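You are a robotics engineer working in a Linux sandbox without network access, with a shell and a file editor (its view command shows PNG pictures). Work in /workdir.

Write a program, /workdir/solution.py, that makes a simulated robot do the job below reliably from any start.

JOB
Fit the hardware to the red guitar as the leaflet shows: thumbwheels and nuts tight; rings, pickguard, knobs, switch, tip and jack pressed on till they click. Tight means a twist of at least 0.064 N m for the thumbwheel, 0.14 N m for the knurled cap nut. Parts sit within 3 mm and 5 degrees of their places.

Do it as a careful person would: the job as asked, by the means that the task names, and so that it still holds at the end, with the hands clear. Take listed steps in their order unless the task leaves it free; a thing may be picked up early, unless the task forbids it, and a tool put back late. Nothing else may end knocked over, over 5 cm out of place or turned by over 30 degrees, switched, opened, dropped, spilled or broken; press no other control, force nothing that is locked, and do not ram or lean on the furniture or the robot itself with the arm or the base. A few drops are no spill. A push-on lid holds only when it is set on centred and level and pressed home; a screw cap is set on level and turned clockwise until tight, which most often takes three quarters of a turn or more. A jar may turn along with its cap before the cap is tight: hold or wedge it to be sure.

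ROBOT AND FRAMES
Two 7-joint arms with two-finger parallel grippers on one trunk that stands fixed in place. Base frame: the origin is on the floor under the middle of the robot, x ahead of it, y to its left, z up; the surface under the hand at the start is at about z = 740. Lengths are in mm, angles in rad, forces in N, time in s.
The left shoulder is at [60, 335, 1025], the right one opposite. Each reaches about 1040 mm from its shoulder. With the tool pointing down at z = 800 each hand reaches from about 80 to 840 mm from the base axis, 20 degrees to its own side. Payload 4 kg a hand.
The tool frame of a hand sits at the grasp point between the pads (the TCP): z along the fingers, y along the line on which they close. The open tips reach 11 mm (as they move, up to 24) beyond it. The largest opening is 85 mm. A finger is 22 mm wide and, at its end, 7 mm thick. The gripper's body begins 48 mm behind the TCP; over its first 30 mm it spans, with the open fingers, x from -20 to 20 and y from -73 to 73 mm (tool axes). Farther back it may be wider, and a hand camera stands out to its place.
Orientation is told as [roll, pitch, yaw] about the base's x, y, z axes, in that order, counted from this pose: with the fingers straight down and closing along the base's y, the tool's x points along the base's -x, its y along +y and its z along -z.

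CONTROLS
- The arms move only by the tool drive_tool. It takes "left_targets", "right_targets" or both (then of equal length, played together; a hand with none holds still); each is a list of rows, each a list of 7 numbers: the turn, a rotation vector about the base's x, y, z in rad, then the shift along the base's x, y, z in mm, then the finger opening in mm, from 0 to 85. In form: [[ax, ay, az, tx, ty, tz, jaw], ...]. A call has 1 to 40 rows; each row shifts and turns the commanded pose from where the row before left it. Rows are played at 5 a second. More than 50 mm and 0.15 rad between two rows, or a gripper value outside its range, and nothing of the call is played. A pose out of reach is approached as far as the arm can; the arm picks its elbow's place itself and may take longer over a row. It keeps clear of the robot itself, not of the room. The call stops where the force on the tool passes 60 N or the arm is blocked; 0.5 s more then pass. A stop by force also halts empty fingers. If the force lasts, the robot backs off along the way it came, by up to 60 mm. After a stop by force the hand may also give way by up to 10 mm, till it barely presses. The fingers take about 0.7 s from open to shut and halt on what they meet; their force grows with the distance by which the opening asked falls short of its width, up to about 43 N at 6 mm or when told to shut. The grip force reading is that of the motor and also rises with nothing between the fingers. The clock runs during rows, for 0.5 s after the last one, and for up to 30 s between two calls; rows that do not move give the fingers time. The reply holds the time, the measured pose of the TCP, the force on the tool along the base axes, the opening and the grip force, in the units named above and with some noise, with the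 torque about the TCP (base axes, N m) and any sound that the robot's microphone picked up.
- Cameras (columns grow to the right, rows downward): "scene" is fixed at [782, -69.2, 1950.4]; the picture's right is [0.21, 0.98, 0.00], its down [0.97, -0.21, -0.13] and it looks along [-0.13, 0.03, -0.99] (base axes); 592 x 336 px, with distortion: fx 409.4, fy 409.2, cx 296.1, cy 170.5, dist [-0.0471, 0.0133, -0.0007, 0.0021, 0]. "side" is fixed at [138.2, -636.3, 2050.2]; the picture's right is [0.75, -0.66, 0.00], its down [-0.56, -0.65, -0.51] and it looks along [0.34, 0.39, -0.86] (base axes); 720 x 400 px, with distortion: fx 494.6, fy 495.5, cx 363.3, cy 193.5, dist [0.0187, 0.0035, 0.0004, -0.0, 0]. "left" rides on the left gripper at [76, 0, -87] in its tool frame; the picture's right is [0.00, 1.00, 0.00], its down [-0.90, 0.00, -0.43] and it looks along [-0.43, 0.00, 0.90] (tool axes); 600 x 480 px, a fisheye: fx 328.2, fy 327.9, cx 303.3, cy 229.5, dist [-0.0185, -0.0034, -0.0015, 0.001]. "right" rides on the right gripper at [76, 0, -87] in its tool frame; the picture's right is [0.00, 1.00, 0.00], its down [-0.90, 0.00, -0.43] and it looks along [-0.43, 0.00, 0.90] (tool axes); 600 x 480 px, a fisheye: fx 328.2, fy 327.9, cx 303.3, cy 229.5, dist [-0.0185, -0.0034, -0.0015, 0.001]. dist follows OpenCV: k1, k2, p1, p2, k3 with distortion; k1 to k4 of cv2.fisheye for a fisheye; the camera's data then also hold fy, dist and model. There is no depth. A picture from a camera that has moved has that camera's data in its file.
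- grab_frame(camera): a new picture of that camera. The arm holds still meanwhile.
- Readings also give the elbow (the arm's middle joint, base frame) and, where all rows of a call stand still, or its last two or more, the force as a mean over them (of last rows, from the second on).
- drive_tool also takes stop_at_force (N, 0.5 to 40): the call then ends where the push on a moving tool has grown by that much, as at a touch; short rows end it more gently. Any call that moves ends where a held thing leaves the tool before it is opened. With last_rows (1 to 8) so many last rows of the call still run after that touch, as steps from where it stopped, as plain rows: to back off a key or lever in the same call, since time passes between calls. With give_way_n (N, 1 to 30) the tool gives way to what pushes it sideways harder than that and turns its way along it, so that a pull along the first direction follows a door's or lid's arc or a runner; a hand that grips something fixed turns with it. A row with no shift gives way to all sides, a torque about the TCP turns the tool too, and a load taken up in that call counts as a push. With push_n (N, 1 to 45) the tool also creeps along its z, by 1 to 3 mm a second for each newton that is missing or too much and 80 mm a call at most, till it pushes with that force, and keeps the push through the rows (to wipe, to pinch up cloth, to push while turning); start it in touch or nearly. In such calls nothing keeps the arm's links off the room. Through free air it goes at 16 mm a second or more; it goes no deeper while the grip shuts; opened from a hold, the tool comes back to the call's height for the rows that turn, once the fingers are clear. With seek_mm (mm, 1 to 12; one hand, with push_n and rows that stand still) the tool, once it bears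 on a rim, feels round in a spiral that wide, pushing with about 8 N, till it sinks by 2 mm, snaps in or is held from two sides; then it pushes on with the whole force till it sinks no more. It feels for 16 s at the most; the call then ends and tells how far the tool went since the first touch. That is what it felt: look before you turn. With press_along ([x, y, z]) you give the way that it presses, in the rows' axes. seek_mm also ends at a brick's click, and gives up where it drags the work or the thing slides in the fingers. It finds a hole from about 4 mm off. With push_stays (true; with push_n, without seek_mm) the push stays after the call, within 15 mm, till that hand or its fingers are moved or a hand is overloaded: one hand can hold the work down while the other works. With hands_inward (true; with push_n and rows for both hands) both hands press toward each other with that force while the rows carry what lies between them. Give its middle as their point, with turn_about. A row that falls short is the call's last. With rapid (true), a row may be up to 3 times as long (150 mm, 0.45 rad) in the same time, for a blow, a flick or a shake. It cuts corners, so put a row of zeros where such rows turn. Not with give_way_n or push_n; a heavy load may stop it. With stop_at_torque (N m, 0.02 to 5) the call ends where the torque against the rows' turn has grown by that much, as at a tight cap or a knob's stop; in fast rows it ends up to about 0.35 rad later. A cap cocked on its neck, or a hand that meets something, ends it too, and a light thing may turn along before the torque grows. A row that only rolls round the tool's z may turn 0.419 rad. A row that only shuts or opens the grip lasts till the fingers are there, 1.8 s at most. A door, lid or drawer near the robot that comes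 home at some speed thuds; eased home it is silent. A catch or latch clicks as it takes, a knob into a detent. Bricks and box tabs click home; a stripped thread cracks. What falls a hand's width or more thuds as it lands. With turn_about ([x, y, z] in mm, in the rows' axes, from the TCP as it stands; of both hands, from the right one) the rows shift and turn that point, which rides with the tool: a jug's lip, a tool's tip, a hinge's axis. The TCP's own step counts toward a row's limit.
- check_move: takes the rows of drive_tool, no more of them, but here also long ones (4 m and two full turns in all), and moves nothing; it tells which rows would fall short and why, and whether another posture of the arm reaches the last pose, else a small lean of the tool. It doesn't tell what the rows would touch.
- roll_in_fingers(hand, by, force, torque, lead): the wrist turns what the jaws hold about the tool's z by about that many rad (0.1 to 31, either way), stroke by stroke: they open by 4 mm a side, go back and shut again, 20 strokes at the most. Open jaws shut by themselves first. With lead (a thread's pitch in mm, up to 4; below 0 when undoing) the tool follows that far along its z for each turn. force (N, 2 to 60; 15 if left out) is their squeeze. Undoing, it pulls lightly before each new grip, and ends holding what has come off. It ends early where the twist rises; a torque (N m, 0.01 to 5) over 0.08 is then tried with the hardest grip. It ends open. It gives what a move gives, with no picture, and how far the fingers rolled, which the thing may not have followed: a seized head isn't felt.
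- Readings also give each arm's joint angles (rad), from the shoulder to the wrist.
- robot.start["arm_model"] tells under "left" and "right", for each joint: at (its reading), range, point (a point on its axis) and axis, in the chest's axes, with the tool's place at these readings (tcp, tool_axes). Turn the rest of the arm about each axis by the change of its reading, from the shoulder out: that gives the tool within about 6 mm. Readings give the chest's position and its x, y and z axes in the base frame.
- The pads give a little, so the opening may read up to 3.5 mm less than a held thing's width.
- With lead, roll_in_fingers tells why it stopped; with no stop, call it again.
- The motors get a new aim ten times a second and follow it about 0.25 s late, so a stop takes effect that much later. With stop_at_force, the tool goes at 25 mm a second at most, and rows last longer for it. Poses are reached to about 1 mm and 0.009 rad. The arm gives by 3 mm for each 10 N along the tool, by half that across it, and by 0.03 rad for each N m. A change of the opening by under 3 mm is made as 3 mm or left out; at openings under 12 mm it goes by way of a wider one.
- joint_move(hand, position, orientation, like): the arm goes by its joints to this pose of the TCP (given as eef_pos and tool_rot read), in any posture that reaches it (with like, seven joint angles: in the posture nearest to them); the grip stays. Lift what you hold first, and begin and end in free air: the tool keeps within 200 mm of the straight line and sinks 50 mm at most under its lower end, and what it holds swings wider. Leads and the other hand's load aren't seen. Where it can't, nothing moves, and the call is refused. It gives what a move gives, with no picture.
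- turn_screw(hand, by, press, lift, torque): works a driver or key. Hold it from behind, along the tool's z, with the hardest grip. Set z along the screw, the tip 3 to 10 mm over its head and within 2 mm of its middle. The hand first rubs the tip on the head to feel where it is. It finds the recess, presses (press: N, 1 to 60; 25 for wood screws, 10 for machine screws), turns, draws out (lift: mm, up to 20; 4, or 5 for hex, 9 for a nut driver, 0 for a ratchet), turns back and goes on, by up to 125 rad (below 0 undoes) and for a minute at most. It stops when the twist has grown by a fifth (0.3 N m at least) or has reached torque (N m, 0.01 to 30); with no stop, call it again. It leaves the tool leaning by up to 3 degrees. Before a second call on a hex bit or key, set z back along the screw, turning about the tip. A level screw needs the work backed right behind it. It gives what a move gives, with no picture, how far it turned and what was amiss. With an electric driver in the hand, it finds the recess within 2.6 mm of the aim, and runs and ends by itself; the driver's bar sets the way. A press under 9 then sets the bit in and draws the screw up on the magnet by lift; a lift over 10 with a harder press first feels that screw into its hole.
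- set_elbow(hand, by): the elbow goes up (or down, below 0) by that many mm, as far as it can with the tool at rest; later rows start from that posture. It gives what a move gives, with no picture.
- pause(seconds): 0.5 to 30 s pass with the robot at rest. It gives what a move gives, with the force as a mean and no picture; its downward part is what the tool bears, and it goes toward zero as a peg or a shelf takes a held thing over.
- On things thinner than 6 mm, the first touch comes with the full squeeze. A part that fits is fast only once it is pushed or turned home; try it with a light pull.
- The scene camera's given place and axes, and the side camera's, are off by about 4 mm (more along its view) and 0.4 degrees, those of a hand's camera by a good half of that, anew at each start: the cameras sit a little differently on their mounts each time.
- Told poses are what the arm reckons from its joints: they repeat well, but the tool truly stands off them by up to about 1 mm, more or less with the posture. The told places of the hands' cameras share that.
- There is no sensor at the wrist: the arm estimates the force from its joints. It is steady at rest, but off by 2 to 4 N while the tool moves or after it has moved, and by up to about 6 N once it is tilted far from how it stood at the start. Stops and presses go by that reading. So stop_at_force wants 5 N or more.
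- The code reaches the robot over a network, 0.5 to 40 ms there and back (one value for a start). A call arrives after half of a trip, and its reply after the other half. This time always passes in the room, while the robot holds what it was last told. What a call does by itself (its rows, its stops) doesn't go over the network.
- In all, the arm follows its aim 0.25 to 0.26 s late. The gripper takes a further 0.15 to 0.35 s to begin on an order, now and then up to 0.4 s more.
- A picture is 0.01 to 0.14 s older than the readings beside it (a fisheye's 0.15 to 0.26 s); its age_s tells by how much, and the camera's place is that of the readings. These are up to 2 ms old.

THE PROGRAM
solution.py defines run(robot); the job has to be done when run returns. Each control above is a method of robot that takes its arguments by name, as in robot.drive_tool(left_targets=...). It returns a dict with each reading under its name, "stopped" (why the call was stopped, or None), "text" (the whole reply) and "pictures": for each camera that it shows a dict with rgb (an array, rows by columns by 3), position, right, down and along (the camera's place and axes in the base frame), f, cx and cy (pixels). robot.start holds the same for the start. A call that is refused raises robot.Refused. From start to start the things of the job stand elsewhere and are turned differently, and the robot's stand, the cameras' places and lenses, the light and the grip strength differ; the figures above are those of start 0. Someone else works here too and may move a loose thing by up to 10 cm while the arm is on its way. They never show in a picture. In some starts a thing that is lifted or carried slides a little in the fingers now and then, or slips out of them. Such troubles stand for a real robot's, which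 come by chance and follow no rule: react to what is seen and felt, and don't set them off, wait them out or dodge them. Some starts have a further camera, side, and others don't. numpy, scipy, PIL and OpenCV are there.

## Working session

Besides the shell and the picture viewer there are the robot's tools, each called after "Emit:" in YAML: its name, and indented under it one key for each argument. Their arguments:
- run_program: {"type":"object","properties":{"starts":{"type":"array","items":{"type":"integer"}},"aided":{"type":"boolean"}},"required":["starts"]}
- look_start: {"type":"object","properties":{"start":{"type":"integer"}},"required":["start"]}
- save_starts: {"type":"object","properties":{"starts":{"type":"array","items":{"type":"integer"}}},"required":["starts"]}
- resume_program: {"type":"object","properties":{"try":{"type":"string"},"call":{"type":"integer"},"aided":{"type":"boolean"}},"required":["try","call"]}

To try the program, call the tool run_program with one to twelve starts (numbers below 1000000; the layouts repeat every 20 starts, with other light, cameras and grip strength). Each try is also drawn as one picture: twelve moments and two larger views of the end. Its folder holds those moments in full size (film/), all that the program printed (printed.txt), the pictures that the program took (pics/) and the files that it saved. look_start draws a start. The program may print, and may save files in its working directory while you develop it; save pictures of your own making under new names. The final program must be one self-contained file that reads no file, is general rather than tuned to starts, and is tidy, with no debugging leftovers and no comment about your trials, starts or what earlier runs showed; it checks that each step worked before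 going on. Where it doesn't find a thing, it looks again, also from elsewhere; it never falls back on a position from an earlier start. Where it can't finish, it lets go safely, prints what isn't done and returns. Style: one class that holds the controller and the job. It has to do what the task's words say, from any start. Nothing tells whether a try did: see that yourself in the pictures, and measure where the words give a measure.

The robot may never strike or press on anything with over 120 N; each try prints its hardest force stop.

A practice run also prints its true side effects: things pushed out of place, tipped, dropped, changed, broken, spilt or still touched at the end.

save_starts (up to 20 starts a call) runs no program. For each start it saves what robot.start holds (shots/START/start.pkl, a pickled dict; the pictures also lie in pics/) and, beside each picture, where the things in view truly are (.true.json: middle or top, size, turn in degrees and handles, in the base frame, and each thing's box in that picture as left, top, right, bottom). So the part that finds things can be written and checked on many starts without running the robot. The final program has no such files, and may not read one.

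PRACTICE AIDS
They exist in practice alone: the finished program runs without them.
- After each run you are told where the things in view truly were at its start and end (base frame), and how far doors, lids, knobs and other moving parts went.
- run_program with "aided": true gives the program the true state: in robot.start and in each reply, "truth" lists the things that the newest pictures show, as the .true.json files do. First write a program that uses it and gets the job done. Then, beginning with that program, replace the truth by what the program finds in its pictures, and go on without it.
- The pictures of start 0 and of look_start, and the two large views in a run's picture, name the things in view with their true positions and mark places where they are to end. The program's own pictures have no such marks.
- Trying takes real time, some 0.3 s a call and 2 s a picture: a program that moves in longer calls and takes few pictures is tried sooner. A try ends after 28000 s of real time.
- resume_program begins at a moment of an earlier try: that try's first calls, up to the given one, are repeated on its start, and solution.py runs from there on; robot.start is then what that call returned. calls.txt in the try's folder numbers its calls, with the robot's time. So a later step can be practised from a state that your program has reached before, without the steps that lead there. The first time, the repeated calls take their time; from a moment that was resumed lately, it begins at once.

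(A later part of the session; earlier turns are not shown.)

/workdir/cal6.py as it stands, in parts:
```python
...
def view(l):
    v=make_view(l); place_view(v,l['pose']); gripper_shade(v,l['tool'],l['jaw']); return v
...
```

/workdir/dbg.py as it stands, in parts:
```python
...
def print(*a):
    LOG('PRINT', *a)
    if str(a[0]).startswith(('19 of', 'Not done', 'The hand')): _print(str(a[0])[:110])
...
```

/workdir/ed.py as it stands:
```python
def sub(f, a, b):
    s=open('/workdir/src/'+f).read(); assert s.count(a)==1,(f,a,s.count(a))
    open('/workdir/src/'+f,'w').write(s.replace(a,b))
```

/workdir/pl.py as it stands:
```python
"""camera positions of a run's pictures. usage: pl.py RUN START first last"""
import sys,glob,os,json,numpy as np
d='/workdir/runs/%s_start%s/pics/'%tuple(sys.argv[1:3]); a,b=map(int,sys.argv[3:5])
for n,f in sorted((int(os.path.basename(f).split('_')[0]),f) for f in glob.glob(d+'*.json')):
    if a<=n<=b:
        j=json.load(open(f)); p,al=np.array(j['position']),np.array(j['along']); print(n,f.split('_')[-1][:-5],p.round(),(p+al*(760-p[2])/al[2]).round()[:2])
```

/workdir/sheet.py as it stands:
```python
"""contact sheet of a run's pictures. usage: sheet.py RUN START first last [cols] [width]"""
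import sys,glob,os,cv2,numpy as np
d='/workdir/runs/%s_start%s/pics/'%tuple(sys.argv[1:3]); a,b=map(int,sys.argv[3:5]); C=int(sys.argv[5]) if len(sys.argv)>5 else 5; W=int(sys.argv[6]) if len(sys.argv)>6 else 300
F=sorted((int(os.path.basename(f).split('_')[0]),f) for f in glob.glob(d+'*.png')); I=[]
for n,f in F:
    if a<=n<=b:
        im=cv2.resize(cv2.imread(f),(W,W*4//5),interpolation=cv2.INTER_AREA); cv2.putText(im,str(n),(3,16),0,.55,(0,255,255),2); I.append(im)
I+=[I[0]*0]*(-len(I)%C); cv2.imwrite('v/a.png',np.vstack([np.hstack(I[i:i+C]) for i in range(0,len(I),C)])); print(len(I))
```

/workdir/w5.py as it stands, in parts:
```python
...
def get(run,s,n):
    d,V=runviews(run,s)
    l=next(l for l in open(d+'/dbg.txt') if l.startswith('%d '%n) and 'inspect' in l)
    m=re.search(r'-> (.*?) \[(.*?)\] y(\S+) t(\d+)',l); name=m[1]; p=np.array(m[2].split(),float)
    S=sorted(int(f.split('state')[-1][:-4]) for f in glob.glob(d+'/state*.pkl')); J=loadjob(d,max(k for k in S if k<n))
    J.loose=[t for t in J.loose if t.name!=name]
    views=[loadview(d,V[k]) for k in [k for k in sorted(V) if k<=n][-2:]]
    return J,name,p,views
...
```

View /workdir/v/a.png

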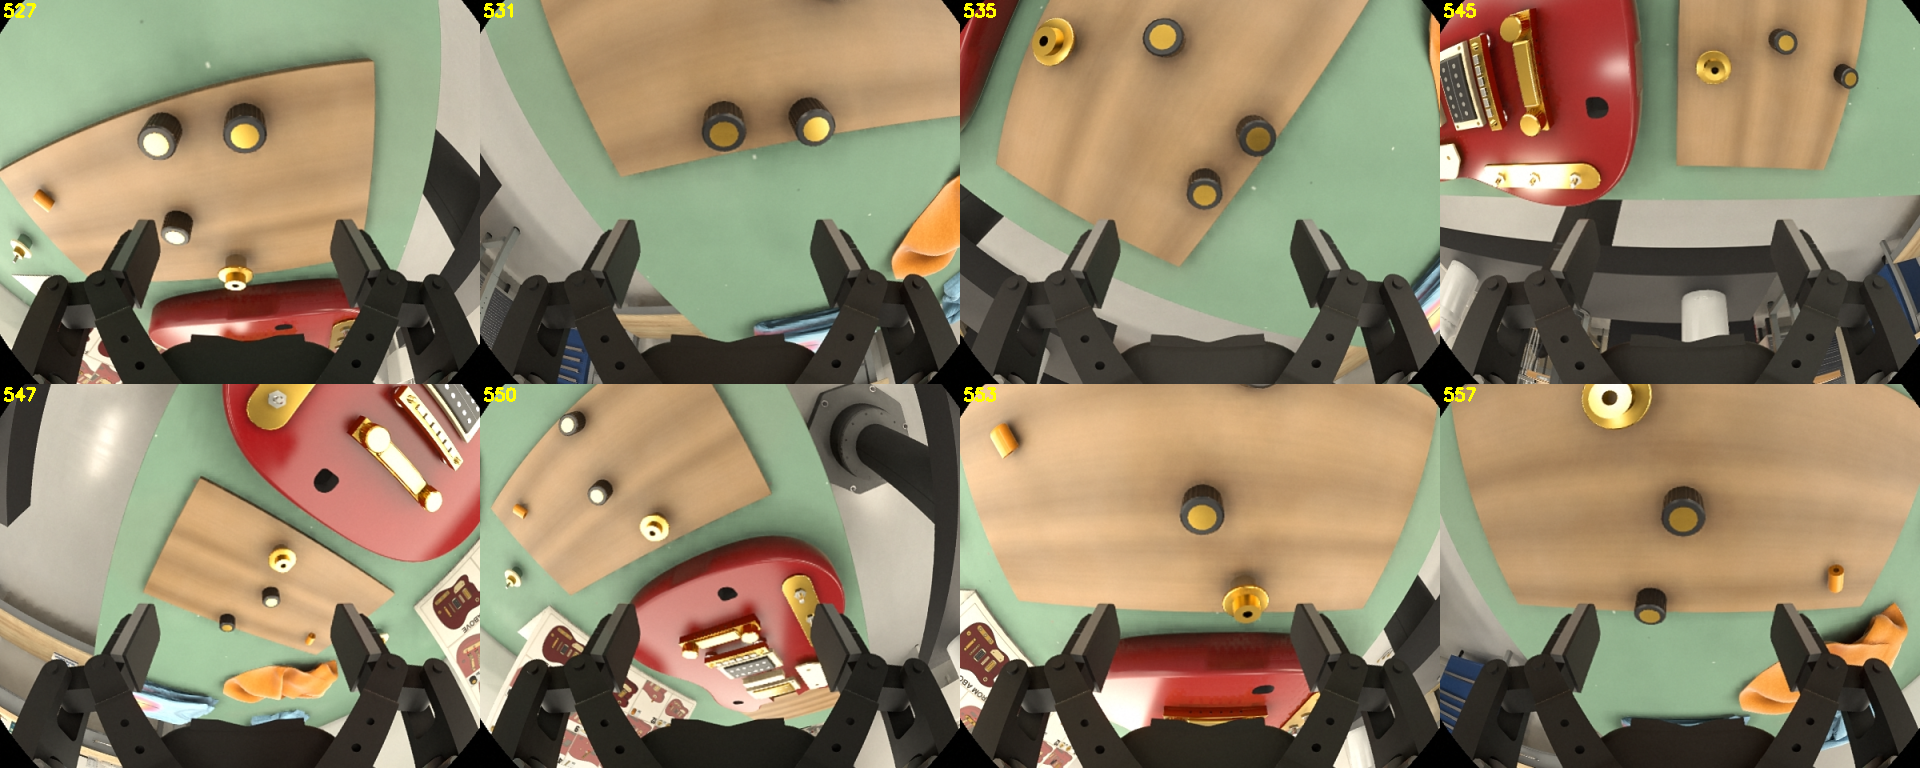

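```bash
cd /workdir && python pl.py 042 234 890 1100 | tr '\n' ';'; python sheet.py 042 234 900 1100 7 280; cp v/a.png v/b.png; python pl.py 042 232 698 800 | tr '\n' ';'; python sheet.py 042 232 698 790 7 280
```

```text
894 left [676.   8. 913.] [827. 157.];897 left [740. 137. 929.] [739. 128.];900 left [786.  53. 969.] [738.  71.];904 left [ 787.   60. 1063.] [730.  75.];906 left [ 676.  180. 1036.] [684. 168.];908 left [ 647.  -16. 1036.] [659.  -5.];910 left [675.   7. 910.] [824. 155.];913 left [738. 137. 926.] [739. 128.];916 left [786.  54. 970.] [737.  73.];920 left [ 788.   60. 1063.] [729.  75.];922 left [ 674.  181. 1036.] [684. 168.];924 left [ 647.  -15. 1036.] [658.  -5.];927 left [675.   8. 910.] [821. 154.];930 left [738. 137. 926.] [739. 128.];933 left [787.  58. 986.] [744.  70.];942 left [664.   6. 908.] [810. 153.];945 left [725. 136. 926.] [726. 127.];948 left [706.  83. 968.] [775.  57.];957 left [652. 255. 911.] [661. 202.];965 left [642. 170. 873.] [667. 261.];969 left [671. 288. 874.] [647. 197.];973 left [652. 261. 927.] [674. 206.];982 left [542. 160. 798.] [634. 216.];992 left [642. 171. 879.] [667. 267.];996 left [672. 290. 879.] [647. 195.];1000 left [678. 183. 919.] [661. 220.];1009 left [786.  56. 950.] [743.  71.];1011 left [785.  54. 944.] [743.  69.];1021 left [784.  53. 954.] [740.  71.];28
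698 right [642. 113. 992.] [548.  57.];702 left [436. 375. 988.] [388. 191.];704 left [316. 521. 987.] [449. 387.];706 left [449. 370. 986.] [613. 465.];708 left [673. 312. 988.] [722. 493.];710 left [767. 148. 988.] [712. 244.];712 left [676. 287. 988.] [494. 237.];714 left [544. -98. 920.] [478.  17.];716 left [470.  -5. 919.] [ 564. -100.];721 right [533. -28. 972.] [525. -36.];730 right [ 627.  -49. 1036.] [496. -49.];732 right [ 454.   58. 1033.] [ 568. -141.];734 right [ 447. -156. 1030.] [635. 167.];736 right [ 543. -104.  922.] [475.  13.];738 right [482.   8. 922.] [ 550. -110.];741 right [513.  74. 900.] [ 506. -129.];750 right [ 624.  -49. 1041.] [492. -49.];752 right [ 450.   57. 1038.] [ 565. -145.];754 right [ 443. -156. 1035.] [632. 170.];756 right [511.  17. 928.] [ 510. -124.];758 right [ 509. -111.  929.] [508.  28.];760 right [547.  17. 966.] [497. -69.];769 right [ 625.  -49. 1040.] [492. -49.];771 right [ 450.   57. 1036.] [ 566. -143.];773 right [ 444. -156. 1032.] [636. 172.];775 right [472. -36. 990.] [ 569. -200.];777 right [ 286. -315.  993.] [ 393. -344.];779 right [ 315. -619.  990.] [ 451. -483.];781 right [ 586. -653.  990.] [ 538. -469.];783 right [ 761. -544. 1014.] [ 712. -531.];785 right [ 794. -263.  992.] [ 715. -341.];787 right [ 523. -224.  990.] [ 574. -408.];789 right [424. 118. 990.] [590.  22.];792 left [298. 190. 988.] [460. 284.];794 left [407. 308. 986.] [406. 497.];796 left [664. 370. 987.] [501. 466.];798 left [ 758.  465. 1011.] [655. 405.];800 left [704. 378. 987.] [704. 190.];35
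```

View /workdir/v/b.png

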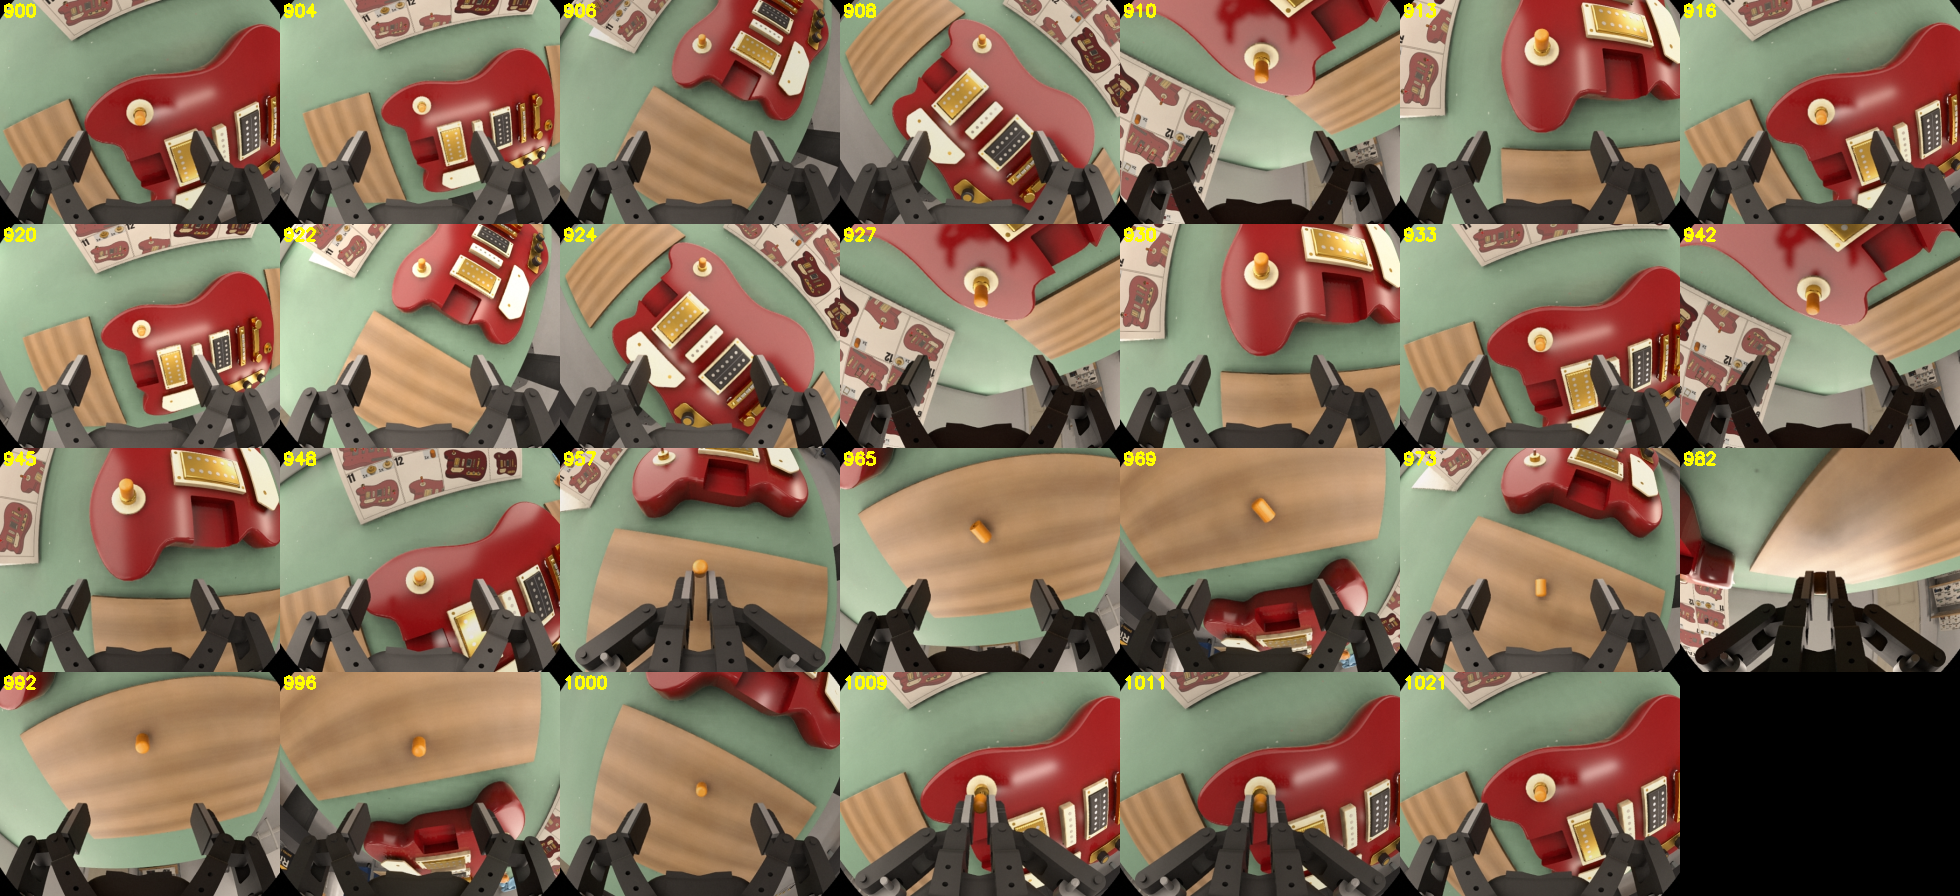

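```bash
cd /workdir && python pl.py 042 234 780 897 | tr '\n' ';'; python sheet.py 042 234 835 897 4 480; awk -F'[ ]' '$1>=800 && $1<=850' runs/042_start234/calls.txt | tr '\n' ';'
```

```text
781 left [788.  55. 939.] [746.  70.];783 left [785.  53. 934.] [744.  69.];793 left [784.  54. 933.] [746.  69.];798 right [ 821. -512.  870.] [ 768. -511.];801 right [ 706. -544.  865.] [ 832. -470.];805 right [ 798. -498.  911.] [ 772. -507.];815 right [ 683. -502.  889.] [ 665. -519.];824 right [ 700. -485.  868.] [ 636. -548.];828 right [ 614. -574.  869.] [ 678. -510.];832 right [ 739. -441.  843.] [ 652. -527.];841 right [581. 217. 898.] [673. 241.];850 left [623. 171. 878.] [649. 267.];854 left [651. 290. 879.] [626. 195.];858 left [651. 183. 919.] [641. 222.];868 left [786.  53. 948.] [743.  69.];870 left [786.  54. 943.] [744.  70.];894 left [676.   8. 913.] [827. 157.];897 left [740. 137. 929.] [739. 128.];8
800 1825.8 s drive_tool;801 1825.8 s grab_frame;802 1826.7 s drive_tool;803 1831.8 s drive_tool;804 1832.9 s drive_tool;805 1832.9 s grab_frame;806 1833.8 s drive_tool;807 1838.1 s drive_tool;808 1839.2 s drive_tool;809 1839.2 s grab_frame;810 1841.6 s drive_tool;811 1842.8 s drive_tool;812 1845.3 s drive_tool;813 1847.0 s drive_tool;814 1848.3 s drive_tool;815 1849.4 s drive_tool;816 1851.5 s drive_tool;817 1852.6 s drive_tool;818 1852.6 s grab_frame;819 1853.8 s drive_tool;820 1853.8 s grab_frame;821 1855.1 s drive_tool;822 1856.8 s drive_tool;823 1858.7 s drive_tool;824 1862.1 s drive_tool;825 1864.0 s drive_tool;826 1865.9 s drive_tool;827 1867.8 s drive_tool;828 1869.7 s drive_tool;829 1871.6 s drive_tool;830 1872.5 s drive_tool;831 1874.6 s drive_tool;832 1875.7 s drive_tool;833 1877.0 s drive_tool;834 1878.8 s drive_tool;835 1881.1 s drive_tool;836 1883.0 s drive_tool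;837 1884.9 s drive_tool;838 1886.8 s drive_tool;839 1887.7 s drive_tool;840 1888.8 s drive_tool;841 1890.9 s drive_tool;842 1891.7 s drive_tool;843 1895.8 s drive_tool;844 1895.8 s grab_frame;845 1898.5 s drive_tool;846 1899.6 s drive_tool;847 1899.7 s grab_frame;848 1900.7 s drive_tool;849 1903.6 s drive_tool;850 1903.6 s grab_frame;
```

View /workdir/v/a.png

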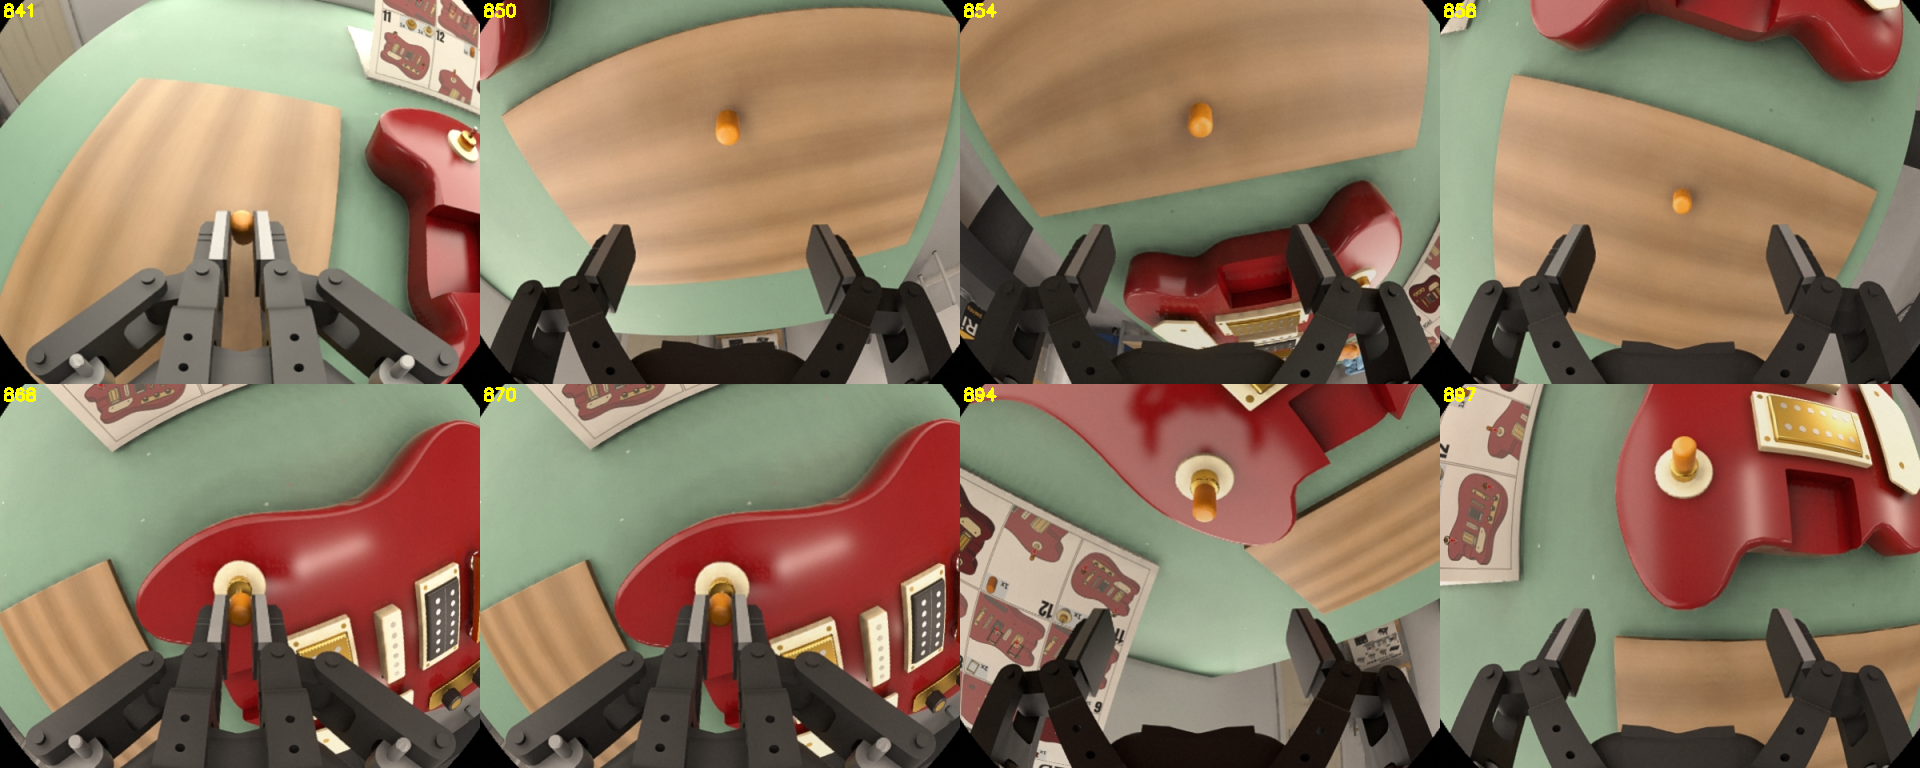

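```bash
cd /workdir && cat dev.py | head -70; grep -n "def read_tints" -A14 src/ca_tint.py; grep -n "read_tints" src/*.py *.py | grep -v "^solution" | wc -l; ls runs | cut -d_ -f1 | uniq -c | tr '\n' ';'
```

```text
import pickle,glob,os
for f in sorted(glob.glob('/workdir/src/[a-f]*.py')): exec(compile(open(f).read(),f,'exec'))
from mont import mont
def draw(view,shape,pose,im=None,k=3,col=(255,0,255),others=()):
    if im is None: im=cv2.resize(view.image[:,:,::-1],None,fx=k,fy=k,interpolation=cv2.INTER_CUBIC).clip(0,255).astype(np.uint8)
    idx,pts,_=visible_edges(shape,pose,view,others)
    uv=project(view,pts)
    for u in uv:
        if np.abs(u).max()<2000: cv2.circle(im,tuple(np.round(((u+.5)*k-.5)*16).astype(int)),16 if k>1 else 8,col,-1,cv2.LINE_AA,4)
    return im
def crop(view,shape,pose,n=300,pad=1.25,others=(),dots=True):
    c=carry(pose,shape.middle); u=project(view,c[None])[0]; r=pad*shape.radius*330/length(c-view.pose[:3,3]); k=n/(2*r)
    M=np.array([[k,0,n/2-k*u[0]],[0,k,n/2-k*u[1]]])
    im=cv2.warpAffine(view.image[:,:,::-1],M,(n,n),flags=cv2.INTER_CUBIC).clip(0,255).astype(np.uint8)
    if dots:
        f=seek_edges(shape,pose,view,2,others)
        for p in f.pixels@M[:,:2].T+M[:,2]: cv2.circle(im,tuple(np.round(p*16).astype(int)),16,(255,0,255),-1,cv2.LINE_AA,4)
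    return im
def cornermask(v):
    y,x=np.mgrid[:480,:600]; v.clear[np.hypot(x-v.centre[0],y-v.centre[1])>325]=0; v.clear[:3]=0; v.clear[-3:]=0; v.clear[:,:3]=0; v.clear[:,-3:]=0
def viewof(p):
    v=make_view(p); place_view(v,p['pose']); gripper_shade(v,p["tool"],p["jaw"]); read_tints(v); v.tag=p['tag']; v.cam=p['cam']; return v
def survey(s):
    L,T=pickle.load(open('/workdir/v/survey%d.pkl'%s,'rb')); return [viewof(p) for p in L],T
import json
def runviews(run,start):
    d='/workdir/runs/%s_start%d'%(run,start); L=pickle.load(open(d+'/views.pkl','rb'))
    F=sorted((f[:-4] for f in glob.glob(d+'/pics/*.png') if not os.path.basename(f).startswith('000')),key=lambda f:int(os.path.basename(f).split('_')[0]))
    for v,f in zip(L[::-1],F[::-1]): v['file']=f
    return d,{v['n']:v for v in L}
def loadview(d,m):
    f=m['file']; p=json.load(open(f+'.json')); p['rgb']=cv2.imread(f+'.png')[:,:,::-1]
    v=make_view(p); place_view(v,m['pose']); gripper_shade(v,m['tool'],m['jaw']); read_tints(v); v.tool=m['tool']; v.meta=m; return v
def loadjob(d,call):
    J=GuitarJob(SimpleNamespace(start={})); vars(J).update(pickle.load(open(d+'/static.pkl','rb'))); vars(J).update(pickle.load(open(d+'/state%d.pkl'%call,'rb'))); return J
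def on_height(view, pixels, z):
    rays, eye = rays_of(view, pixels), view.pose[:3, 3]
    return eye + rays * ((z - eye[2]) / np.minimum(rays[:, 2], -1e-3))[:, None]
48:def read_tints(view):
49-    """Gives each pixel of a view its place in the table of tints."""
50-    red, green, blue = np.moveaxis(np.log(view.image + 12), -1, 0)
51-    colours = np.dstack([red - green, blue - green, green])
52-    table = (view.clear > 0) & (colours[..., 0] < -0.1) & (colours[..., 1] < 0.02) & (green > 4.3)
53-    colours -= np.median(colours[table], 0) if table.sum() > 1500 else (-0.2, -0.14, 5.25)
54-    colours[view.image.min(2) > 232] = GLARE
55-    steps = np.clip((colours - TINT_LOW) / TINT_STEP, 0, np.subtract(TINT_STEPS, 1)).astype(int)
56-    view.tints = np.ravel_multi_index(np.moveaxis(steps, -1, 0), TINT_STEPS).astype(np.float32)
57-    view.tints[view.clear == 0] = 0
58-
59-
60-def tints_at(view, points):
61-    """The places in the table of tints of what a view shows at some points; nought where it shows nothing."""
62-    return sample(view.tints, project(view, points), False).astype(int)
7
      1 002;      1 003;      1 004;      1 005;      1 006;      1 007;      1 008;      1 009;      1 010;      1 011;      1 012;      1 013;      1 014;      1 015;      1 016;      1 017;     10 018;     10 019;      1 020;      2 021;     12 022;     12 023;      1 024;      1 025;      2 026;      2 027;      1 028;     12 029;     12 030;     10 031;      6 037;      6 038;      1 039;     12 040;      3 041;     12 042;
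```

```bash
cd /workdir && cat > cs2.py <<'E'
import cv2,numpy as np,glob,re,os,sys
np.set_printoptions(precision=3,suppress=True,linewidth=220)
for d in ['042_start235','042_start234','040_start220','040_start213','042_start224','031_start137']:
  for h in ('left','right'):
    R=[]
    for f in sorted(glob.glob('runs/%s/pics/*_%s.png'%(d,h)))[:70]:
        im=cv2.GaussianBlur(cv2.imread(f)[...,::-1].astype(np.float32),(0,0),.6)
        r,g,b=np.moveaxis(np.log(im+12),-1,0); C=np.dstack([r-g,b-g,g])
        grip=np.median(C[440:475,230:370].reshape(-1,3),0)
        m=(C[...,0]+C[...,1]<-0.22)&(C[...,:2].max(2)<0.03)&(g>4.3)&(C[...,1]>-.4)
        t=np.median(C[m],0) if m.sum()>1500 else np.full(3,np.nan)
        R.append([m.sum(),*t,*grip])
    R=np.array(R); print(d,h,len(R),'none',np.isnan(R[:,1]).sum()); print('   ',np.nanpercentile(R,2,axis=0),np.nanpercentile(R,50,axis=0),np.nanpercentile(R,98,axis=0),sep='\n     ')
E
python cs2.py
```

```text
042_start235 left 58 none 0
   
     [30076.56     -0.084    -0.214     5.072     0.082    -0.163     3.596]
     [74101.       -0.077    -0.208     5.186     0.129    -0.118     3.87 ]
     [142594.56      -0.069     -0.201      5.29       0.2       -0.085      4.633]
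042_start235 right 70 none 0
   
     [14235.7      -0.173    -0.171     5.046     0.       -0.166     3.67 ]
     [61269.       -0.166    -0.167     5.21      0.051    -0.074     3.885]
     [156539.5       -0.145     -0.163      5.291      0.141     -0.051      4.323]
042_start234 left 70 none 0
   
     [9565.06    -0.142   -0.199    4.931    0.02    -0.214    3.586]
     [63168.       -0.128    -0.186     5.099     0.082    -0.086     3.955]
     [176212.26      -0.11      -0.177      5.234      0.178     -0.066      4.681]
042_start234 right 70 none 0
   
     [10886.5      -0.169    -0.205     5.062     0.006    -0.17      3.642]
     [58065.       -0.155    -0.19      5.205     0.066    -0.094     3.983]
     [163458.34      -0.133     -0.18       5.334      0.142     -0.076      4.408]
040_start220 left 70 none 0
   
     [16753.72     -0.278    -0.041     5.097    -0.112     0.011     3.827]
     [65750.5      -0.271    -0.037     5.22     -0.059     0.073     4.099]
     [155632.06      -0.26      -0.028      5.335     -0.006      0.09       4.54 ]
040_start220 right 70 none 0
   
     [16319.44     -0.267    -0.104     5.034    -0.084    -0.089     3.659]
     [60011.5      -0.255    -0.096     5.175    -0.038     0.011     4.158]
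     [156894.74      -0.233     -0.08       5.313      0.064      0.036      4.722]
040_start213 left 70 none 0
   
     [7637.3     -0.202   -0.132    4.939   -0.034   -0.112    3.709]
     [64961.       -0.194    -0.127     5.175     0.023    -0.039     3.972]
     [143595.28      -0.182     -0.117      5.287      0.099     -0.015      4.33 ]
040_start213 right 70 none 0
   
     [11567.54     -0.258    -0.072     4.859    -0.092    -0.036     3.473]
     [73729.       -0.251    -0.067     5.024    -0.037     0.034     3.854]
     [153702.96      -0.23      -0.059      5.126      0.038      0.052      4.271]
042_start224 left 70 none 0
   
     [6628.42    -0.21    -0.145    4.836   -0.044   -0.115    3.49 ]
     [91773.       -0.2      -0.14      4.911     0.024    -0.038     3.761]
     [191902.64      -0.176     -0.126      5.035      0.079     -0.015      4.157]
042_start224 right 70 none 0
   
     [12976.78     -0.238    -0.11      4.907    -0.094    -0.069     3.524]
     [55858.5      -0.226    -0.097     5.037    -0.002     0.        3.804]
     [156609.16      -0.208     -0.08       5.159      0.076      0.026      4.271]
031_start137 left 70 none 0
   
     [25271.24     -0.252    -0.104     5.136    -0.079    -0.091     3.713]
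     [71725.5      -0.24     -0.097     5.318    -0.028    -0.003     4.116]
     [178160.86      -0.229     -0.086      5.469      0.16       0.034      4.921]
031_start137 right 42 none 0
   
     [5783.34    -0.233   -0.104    5.501   -0.156   -0.051    4.098]
     [26384.5      -0.217    -0.092     5.551    -0.039     0.004     4.442]
     [73412.7      -0.192    -0.074     5.581     0.063     0.034     5.127]
```

```bash
cd /workdir && cat ed.py; python - <<'E'
from ed import sub
sub('ca_tint.py','''    table = (view.clear > 0) & (colours[..., 0] < -0.1) & (colours[..., 1] < 0.02) & (green > 4.3)
''','''    greenish = (red + blue - 2 * green < -0.2) & (np.maximum(red, blue) - green < 0.04) & (blue - green > -0.4)
    table = greenish & (green > 4.2) & (view.clear > 0)
''')
E
for f in runs/0{22,23,29,30,31,37,38,41}_start*/dbg.txt; do grep -H -B3 -A12 "slipped out" $f | grep -E "pick |slipped|inspect|stopped" | sed 's/runs\///; s/_start/\//; s/\/dbg.txt//' | cut -c1-150; done | head -150
```

```text
def sub(f, a, b):
    s=open('/workdir/src/'+f).read(); assert s.count(a)==1,(f,a,s.count(a))
    open('/workdir/src/'+f,'w').write(s.replace(a,b))
022/22-228 563  pick right pitch 0.00 cost 0.04 open 34.80 to seat
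022/22-236 573    stopped stopped in row 4 (right hand): the held thing left the tool; the commanded pose is now the measured one
022/22:236 574 PRINT The cap nut: it slipped out of the fingers
022/22-245 588  inspect cap nut [721.8 -222.5 753.4] y1 t0 s0.42 -> cap nut [719.9 -222.1 755.0] y-2 t0 s0.43 [6.8 7.9 8.1 -10.0 0.2] ['cap n t179 y10
022/22-245 588  pick right pitch 0.00 cost 0.16 open 34.80 to seat
022/22-268 746    stopped the twist at the wrist rose to the torque asked for
022/23-168 441  pick right pitch -15.00 cost 0.83 open 34.80 to [705.2 -313.6 748.2]
022/23-178 454    stopped stopped in row 1 (right hand): the held thing left the tool; the commanded pose is now the measured one
022/23:178 455 PRINT The cap nut: it slipped out of the fingers
022/23-187 469  inspect cap nut [711.9 -384.4 751.4] y-0 t27 s0.36 -> cap nut [712.0 -384.1 751.4] y4 t31 s0.36 [6.5 8.1 8.2 -10.0 -6.2] ['cap n t152 
022/23-187 469  pick right pitch -15.00 cost 1.21 open 34.80 to [665.2 -433.6 740.0]
022/23-211 505  inspect cap nut [665.8 -434.8 747.0] y15 t0 s2.00 -> cap nut [665.8 -435.3 747.0] y17 t0 s0.47 [6.5 7.7 9.2 -10.0 -2.2] ['cap n t180 y
022/23-211 505  pick right pitch 0.00 cost 0.18 open 34.80 to seat
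022/24-628 1538  pick right pitch -0.00 cost 0.05 open 30.80 to seat
022/24-637 1550    stopped stopped in row 4 (right hand): the held thing left the tool; the commanded pose is now the measured one
022/24:637 1552 PRINT The jack: it slipped out of the fingers
022/24-651 1576  inspect jack [669.2 -267.6 761.6] y4 t0 s0.67 -> jack [669.1 -267.5 761.7] y7 t0 s0.52 [5.2 7.9 7.9 9.3 -2.0] ['jack t132 y-35 0.03']
022/24-651 1576  pick right pitch -0.00 cost 0.01 open 30.80 to seat
022/27-403 1220  pick left pitch -0.00 cost 0.32 open 61 to seat
022/27-410 1229    stopped stopped in row 4 (left hand): the held thing left the tool; the commanded pose is now the measured one
022/27:411 1233 PRINT The pickup ring: it slipped out of the fingers
022/27-417 1244  inspect pickup ring [631.4 639.6 743.7] y15 t1 s0.51 -> pickup ring [631.1 639.4 743.8] y15 t0 s0.69 [7.9 8.6 7.2 7.2 -2.0] ['picku t
022/27-417 1244  pick left pitch 0.00 cost 0.36 open 61 to seat
022/29-642 1571  pick right pitch -11.46 cost 0.98 open 29.60 to seat
022/29-650 1581    stopped stopped in row 10 (right hand): the held thing left the tool; the commanded pose is now the measured one
022/29:650 1584 PRINT The switch: it slipped out of the fingers
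022/29-663 1619  inspect switch [611.8 164.0 796.2] y-1 t29 s0.23 -> switch [611.6 163.8 796.2] y12 t29 s0.22 [6.7 6.6 7.9 -10.0 30.0] ['switc t12 y6 
022/29-663 1619  pick left pitch 15.00 cost 0.51 open 47.90 to [604.6 351.8 748.0]
022/29-683 1653  inspect switch [605.4 351.4 767.5] y15 t0 s2.00 -> switch [605.7 351.9 767.5] y15 t0 s0.42 [7.1 7.4 8.3 -10.0 -8.4] []
022/29-683 1653  pick left pitch 0.00 cost 0.00 open 29.60 to seat
023/52-562 1472  pick right pitch 0.00 cost 0.01 open 35.60 to seat
023/52-573 1488    stopped stopped in row 1 (right hand): the held thing left the tool; the commanded pose is now the measured one
023/52:573 1488 PRINT The control knob: it slipped out of the fingers
023/52-587 1514  inspect control knob [479.1 -438.7 756.8] y3 t0 s0.40 -> control knob [479.3 -438.7 756.7] y2 t0 s0.45 [6.8 6.3 7.3 8.4 12.1] ['contr
023/52-587 1514  pick right pitch 0.00 cost 0.01 open 35.60 to seat
023/52-605 1538    stopped stopped in row 7 (right hand): it sank and bears again, or is held from two sides; the commanded pose is now the measured o
023/54-341 892  pick right pitch -0.00 cost 0.00 open 34.80 to seat
023/54-351 904    stopped stopped in row 7 (right hand): the held thing left the tool; the commanded pose is now the measured one
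023/54:351 906 PRINT The cap nut: it slipped out of the fingers
023/54-362 930  inspect cap nut [611.7 -208.9 793.9] y-74 t88 s0.15 -> None None None
023/54-402 1024  inspect cap nut [610.9 -209.7 794.6] y-106 t89 s0.13 -> None None None
023/56-316 1028  pick left pitch 0.00 cost 0.02 open 51.60 to seat
023/56-324 1039    stopped stopped in row 10 (left hand): the held thing left the tool; the commanded pose is now the measured one
023/56:324 1042 PRINT The covered pickup: it slipped out of the fingers
023/56-335 1065  inspect covered pickup [581.0 254.8 798.1] y105 t1 s0.38 -> covered pickup [580.7 254.9 799.1] y105 t0 s0.36 [5.5 7.1 6.0 8.6 5.4] ['
023/56-335 1065  pick left pitch -0.00 cost 0.00 open 51.60 to seat
023/56-416 1196    stopped stopped in row 4 (left hand): the held thing left the tool; the commanded pose is now the measured one
023/56-416 1197 PRINT The twin-coil pickup: the arm stopped in row 4 (left hand): the held thing left the tool; the commanded pose is now the measured
023/56:417 1199 PRINT The twin-coil pickup: it slipped out of the fingers
023/56-428 1223  inspect twin-coil pickup [425.3 341.6 766.1] y-160 t89 s0.40 -> twin-coil pickup [425.5 341.7 766.9] y-160 t90 s0.32 [6.1 8.3 8.1 -10
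023/56-428 1223  pick right pitch 37.50 cost 1.98 open 83.55 to [465.4 -201.2 748.0]
023/56-450 1276  inspect twin-coil pickup [465.5 -200.3 764.3] y120 t3 s2.00 -> twin-coil pickup [465.6 -201.1 763.1] y120 t0 s0.61 [7.1 7.7 7.2 9.0 1
023/56-450 1276  pick right pitch 0.00 cost 0.03 open 51.60 to seat
023/56-457 1286    stopped stopped in row 1 (right hand): the held thing left the tool; the commanded pose is now the measured one
023/56-457 1287 PRINT The twin-coil pickup: the arm stopped in row 1 (right hand): the held thing left the tool; the commanded pose is now the measure
023/56:458 1288 PRINT The twin-coil pickup: it slipped out of the fingers
023/56-469 1312  inspect twin-coil pickup [467.2 -202.2 762.6] y119 t0 s0.64 -> twin-coil pickup [467.0 -202.1 763.1] y119 t0 s0.58 [6.9 7.8 7.2 8.6 5
023/56-469 1312  pick right pitch 0.00 cost 0.03 open 51.60 to seat
023/58-654 1524    stopped stopped in row 7 (left hand): the held thing left the tool; the commanded pose is now the measured one
023/58-654 1526 PRINT The pickguard: the arm stopped in row 7 (left hand): the held thing left the tool; the commanded pose is now the measured one
023/58:655 1527 PRINT The pickguard: it slipped out of the fingers
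023/58-669 1550  inspect pickguard [791.3 331.7 751.1] y-153 t11 s0.42 -> pickguard [791.6 331.8 752.1] y-153 t11 s0.36 [6.5 9.7 5.4 4.4 12.9] ['pickg
023/58-669 1550  pick left pitch 15.00 cost 0.81 open 68.45 to [685.4 357.7 748.0]
023/58-690 1582  inspect pickguard [684.1 366.0 756.1] y-150 t9 s2.00 -> pickguard [684.6 365.8 753.8] y-151 t0 s0.67 [8.3 9.0 6.2 7.8 3.7] ['pickg t0
023/58-690 1582  pick left pitch -0.00 cost 0.15 open 63.60 to seat
023/58-805 1758  pick right pitch -0.00 cost 0.04 open 35.60 to seat
023/58-814 1770    stopped stopped in row 3 (right hand): the held thing left the tool; the commanded pose is now the measured one
023/58:814 1771 PRINT The control knob: it slipped out of the fingers
023/58-828 1796  inspect control knob [639.3 -334.3 756.4] y-2 t1 s0.43 -> control knob [639.2 -334.9 756.7] y2 t0 s0.54 [7.2 6.3 8.0 8.1 0.6] ['contr
023/58-828 1796  pick right pitch 0.00 cost 0.00 open 35.60 to seat
023/58-946 1979  pick right pitch -15.00 cost 0.48 open 47.90 to [482.6 -194.9 740.0]
023/58-955 1992    stopped stopped in row 2 (right hand): the held thing left the tool; the commanded pose is now the measured one
023/58:955 1993 PRINT The switch: it slipped out of the fingers
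023/58-969 2010  inspect switch [731.0 -339.8 764.0] y-132 t66 s0.23 -> switch [730.8 -340.1 765.0] y-139 t67 s0.26 [5.3 7.6 7.9 -10.0 6.3] ['switc t3
023/58-969 2010  pick right pitch -30.00 cost 0.79 open 47.90 to [482.6 -194.9 740.0]
023/58-991 2046  inspect switch [481.5 -193.2 759.5] y105 t0 s2.00 -> switch [481.5 -192.7 759.5] y103 t0 s0.41 [7.1 6.6 8.7 -10.0 2.1] []
023/58-991 2046  pick left pitch -11.46 cost 0.92 open 29.60 to seat
023/59-459 1355  pick left pitch 0.00 cost 0.19 open 31.60 to seat
023/59-467 1370    stopped stopped in row 6 (left hand): the held thing left the tool; the commanded pose is now the measured one
023/59:467 1372 PRINT The slim pickup: it slipped out of the fingers
023/59-478 1395  inspect slim pickup [382.9 374.2 762.9] y21 t0 s0.75 -> slim pickup [382.6 374.2 763.1] y21 t0 s0.84 [8.4 7.8 8.1 9.3 0.3] ['slim  t1
023/59-478 1395  pick left pitch -0.00 cost 0.20 open 31.60 to seat
023/59-760 1835  pick right pitch 0.00 cost 0.04 open 30.80 to seat
023/59-768 1847    stopped stopped in row 2 (right hand): the held thing left the tool; the commanded pose is now the measured one
023/59:768 1848 PRINT The jack: it slipped out of the fingers
023/59-783 1872  inspect jack [678.6 -182.3 753.0] y-111 t70 s0.45 -> jack [679.1 -182.4 753.2] y-111 t70 s0.37 [5.1 6.2 9.0 9.3 2.4] ['jack t2 y-3 0.
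023/59-783 1872  pick right pitch 22.50 cost 1.02 open 43.80 to [676.6 -168.5 740.0]
023/59-808 1914  inspect jack [677.0 -169.0 753.7] y30 t0 s2.00 -> jack [677.3 -168.3 753.7] y32 t0 s0.73 [6.4 8.0 8.9 9.5 4.1] ['jack t173 y-12 0.05'
023/59-808 1914  pick right pitch 0.00 cost 0.04 open 30.80 to seat
029/112-210 530  pick right pitch -0.00 cost 0.00 open 34.80 to seat q3 -0.30
029/112-217 540    stopped stopped in row 1 (right hand): the held thing left the tool; the commanded pose is now the measured one
029/112:217 540 PRINT The cap nut: it slipped out of the fingers
029/112-228 566  inspect cap nut [551.8 -225.0 790.5] y-3 t1 s0.31 -> cap nut [551.6 -225.1 791.0] y-3 t0 s0.25 [5.7 6.2 7.5 -10.0 12.6] ['cap n t90 y
029/112-228 566  pick right pitch 0.00 cost 0.00 open 34.80 to seat q3 -0.34
029/113-435 1077  pick right pitch 0.00 cost 0.08 open 34.80 to seat q3 -0.27
029/113-444 1088    stopped stopped in row 3 (right hand): the held thing left the tool; the commanded pose is now the measured one
029/113:444 1090 PRINT The cap nut: it slipped out of the fingers
029/113-457 1117  inspect cap nut [402.1 -179.2 746.8] y0 t1 s0.24 -> cap nut [402.0 -179.1 747.0] y-0 t0 s0.21 [4.6 6.6 7.1 -10.0 3.2] ['cap n t91 y1
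029/113-457 1117  pick right pitch 0.00 cost 0.55 open 34.80 to seat q3 -0.41
029/114-49 84  pick right pitch -0.00 cost 0.08 open 31.80 to seat q3 -0.33
029/114-59 97    stopped stopped in row 13 (right hand): the held thing left the tool; the commanded pose is now the measured one
029/114:59 100 PRINT The thumbwheel: it slipped out of the fingers
029/114-73 125  inspect thumbwheel [520.8 -440.4 750.7] y1 t1 s0.57 -> thumbwheel [520.9 -441.1 752.0] y1 t0 s0.21 [4.6 7.1 8.1 6.4 8.9] ['thumb t179 
029/114-73 125  pick right pitch -0.00 cost 0.08 open 31.80 to seat q3 -0.28
029/114-94 214    stopped the twist at the wrist rose to the torque asked for
030/201-81 224  pick right pitch -0.00 cost 0.01 open 31.80 to seat q3 -0.04
030/201-92 238    stopped stopped in row 8 (right hand): the held thing left the tool; the commanded pose is now the measured one
030/201:92 240 PRINT The thumbwheel: it slipped out of the fingers
030/201-104 265  inspect thumbwheel [458.4 -452.9 749.6] y-0 t1 s0.47 -> thumbwheel [458.7 -453.2 752.0] y1 t0 s0.19 [5.2 7.0 7.6 6.4 21.1] ['thumb t1
030/201-104 265  pick right pitch 0.00 cost 0.52 open 31.80 to seat q3 -0.23
030/201-230 718  pick right pitch 0.00 cost 0.05 open 34.80 to seat q3 0.08
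030/201-240 732    stopped stopped in row 3 (right hand): the held thing left the tool; the commanded pose is now the measured one
030/201:240 733 PRINT The cap nut: it slipped out of the fingers
030/201-256 779  inspect cap nut [376.8 -733.9 749.0] y146 t92 s0.32 -> cap nut [377.4 -733.4 750.4] y-20 t90 s0.26 [4.7 6.9 8.7 5.6 15.6] ['cap n t92
030/201-256 779  pick right pitch 30.00 cost 2.52 open 28.80 to [374.5 -731.0 741.6] q3 0.01
030/201-281 820  inspect cap nut [373.8 -730.5 750.3] y45 t0 s1.00 -> cap nut [374.5 -728.9 747.0] y46 t0 s0.35 [6.2 7.4 9.1 -10.0 21.5] ['cap n t179 
030/201-281 820  pick right pitch -0.00 cost 0.01 open 34.80 to seat q3 -0.21
030/204-284 998  pick left pitch 0.00 cost 0.02 open 51.60 to seat q3 0.24
030/204-292 1011    stopped stopped in row 2 (left hand): the held thing left the tool; the commanded pose is now the measured one
030/204:292 1012 PRINT The covered pickup: it slipped out of the fingers
030/204-303 1038  inspect covered pickup [471.6 499.0 757.0] y23 t0 s0.51 -> covered pickup [471.5 498.6 755.1] y23 t0 s0.38 [4.7 7.2 7.7 8.1 0.0] ['c
030/204-303 1038  pick left pitch -0.00 cost 0.02 open 51.60 to seat q3 0.28
030/204-698 1675  pick right pitch 0.00 cost 0.40 open 47.90 to [434.6 -174.9 740.0] q3 -0.11
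030/204-709 1689    stopped stopped in row 1 (right hand): the held thing left the tool; the commanded pose is now the measured one
030/204:709 1690 PRINT The switch: it slipped out of the fingers
030/204-720 1717  inspect switch [556.0 -399.5 764.2] y-31 t66 s0.28 -> switch [556.0 -399.5 764.9] y-17 t67 s0.30 [6.5 7.3 7.8 -10.0 0.0] ['switc t1 
030/204-720 1717  pick right pitch 30.00 cost 0.81 open 47.90 to [434.6 -194.9 740.0] q3 -0.41
030/204-745 1762  inspect switch [435.8 -195.0 759.5] y134 t0 s1.00 -> switch [435.8 -194.7 759.5] y134 t0 s0.40 [7.1 6.2 8.9 -10.0 0.0] []
030/204-745 1762  pick left pitch 0.00 cost 0.31 open 29.60 to seat q3 -0.68
031/120-116 382  pick right pitch -0.00 cost 0.07 open 27.60 to seat q3 -0.30
031/120-126 397    stopped stopped in row 5 (right hand): the held thing left the tool; the commanded pose is now the measured one
031/120:126 399 PRINT The saddle bridge: it slipped out of the fingers
031/120-137 427  inspect saddle bridge [585.9 -322.9 756.0] y90 t87 s0.31 -> saddle bridge [585.8 -323.8 755.2] y91 t90 s0.33 [5.6 6.6 8.7 6.2 8.8] ['
031/120-151 454  inspect saddle bridge [579.8 -334.2 755.2] y91 t90 s0.33 -> saddle bridge [582.3 -331.1 754.8] y90 t90 s0.33 [5.9 6.7 8.4 6.8 15.5] [
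031/120-165 480  inspect saddle bridge [576.3 -341.5 754.8] y90 t90 s0.33 -> saddle bridge [577.2 -340.9 755.0] y90 t90 s0.35 [6.1 6.8 8.3 6.4 8.5] ['
031/120-642 1676  pick left pitch -11.46 cost 0.90 open 31.60 to seat q3 -0.07
031/120-650 1687    stopped stopped in row 2 (left hand): the held thing left the tool; the commanded pose is now the measured one
031/120:650 1688 PRINT The slim pickup: it slipped out of the fingers
031/120-661 1712  inspect slim pickup [529.4 258.9 762.7] y125 t0 s0.81 -> slim pickup [529.4 258.9 763.1] y125 t0 s0.81 [8.6 8.0 8.3 7.6 4.3] ['slim 
031/120-661 1712  pick left pitch -11.46 cost 0.90 open 31.60 to seat q3 0.07
031/120-912 2133  pick left pitch -0.00 cost 0.42 open 45.60 to seat q3 -0.07
031/120-921 2146    stopped stopped in row 15 (left hand): the held thing left the tool; the commanded pose is now the measured one
031/120:921 2150 PRINT The control plate: it slipped out of the fingers
031/120-933 2185  inspect control plate [592.9 -107.5 801.6] y-79 t0 s0.26 -> control plate [593.5 -107.5 800.3] y-79 t0 s0.28 [6.6 7.9 5.4 -10.0 0.0]
031/120-933 2185  pick right pitch -0.00 cost 0.00 open 45.60 to seat q3 -0.10
031/125-332 1102  pick left pitch -0.00 cost 0.00 open 51.60 to seat q3 -0.15
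031/125-340 1118    stopped stopped in row 2 (left hand): the held thing left the tool; the commanded pose is now the measured one
031/125:340 1120 PRINT The covered pickup: it slipped out of the fingers
031/125-351 1146  inspect covered pickup [511.3 390.7 764.4] y-0 t1 s0.36 -> covered pickup [510.9 390.7 763.1] y-0 t0 s0.29 [4.3 6.8 6.8 8.1 2.9] ['c
031/125-351 1146  pick left pitch 0.00 cost 0.00 open 51.60 to seat q3 -0.15
```

```bash
cd /workdir && python sheet.py 042 232 714 773 5 380; python pl.py 042 232 800 1400 | awk '{print $1}' | wc -l;  python pl.py 042 232 1240 1400 | tr '\n' ';'
```

```text
20
181
1243 right [ 759. -459.  857.] [ 780. -381.];1247 right [ 763. -284.  856.] [ 796. -412.];1250 right [ 837. -372. 1012.] [ 788. -373.];1252 right [ 701. -225.  955.] [ 783. -367.];1254 right [ 723. -480.  986.] [ 729. -470.];1257 right [ 760. -459.  861.] [ 781. -378.];1261 right [ 762. -284.  857.] [ 797. -416.];1264 right [ 837. -374. 1010.] [ 789. -373.];1268 right [ 700. -226.  953.] [ 782. -365.];1270 right [ 723. -480.  983.] [ 729. -468.];1273 right [ 761. -458.  858.] [ 782. -379.];1277 right [ 762. -284.  855.] [ 796. -412.];1280 right [ 837. -374. 1013.] [ 788. -373.];1282 right [ 699. -225.  955.] [ 783. -366.];1284 right [ 700. -519.  956.] [ 783. -379.];1287 right [ 761. -458.  860.] [ 782. -378.];1291 right [ 762. -284.  858.] [ 796. -415.];
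```

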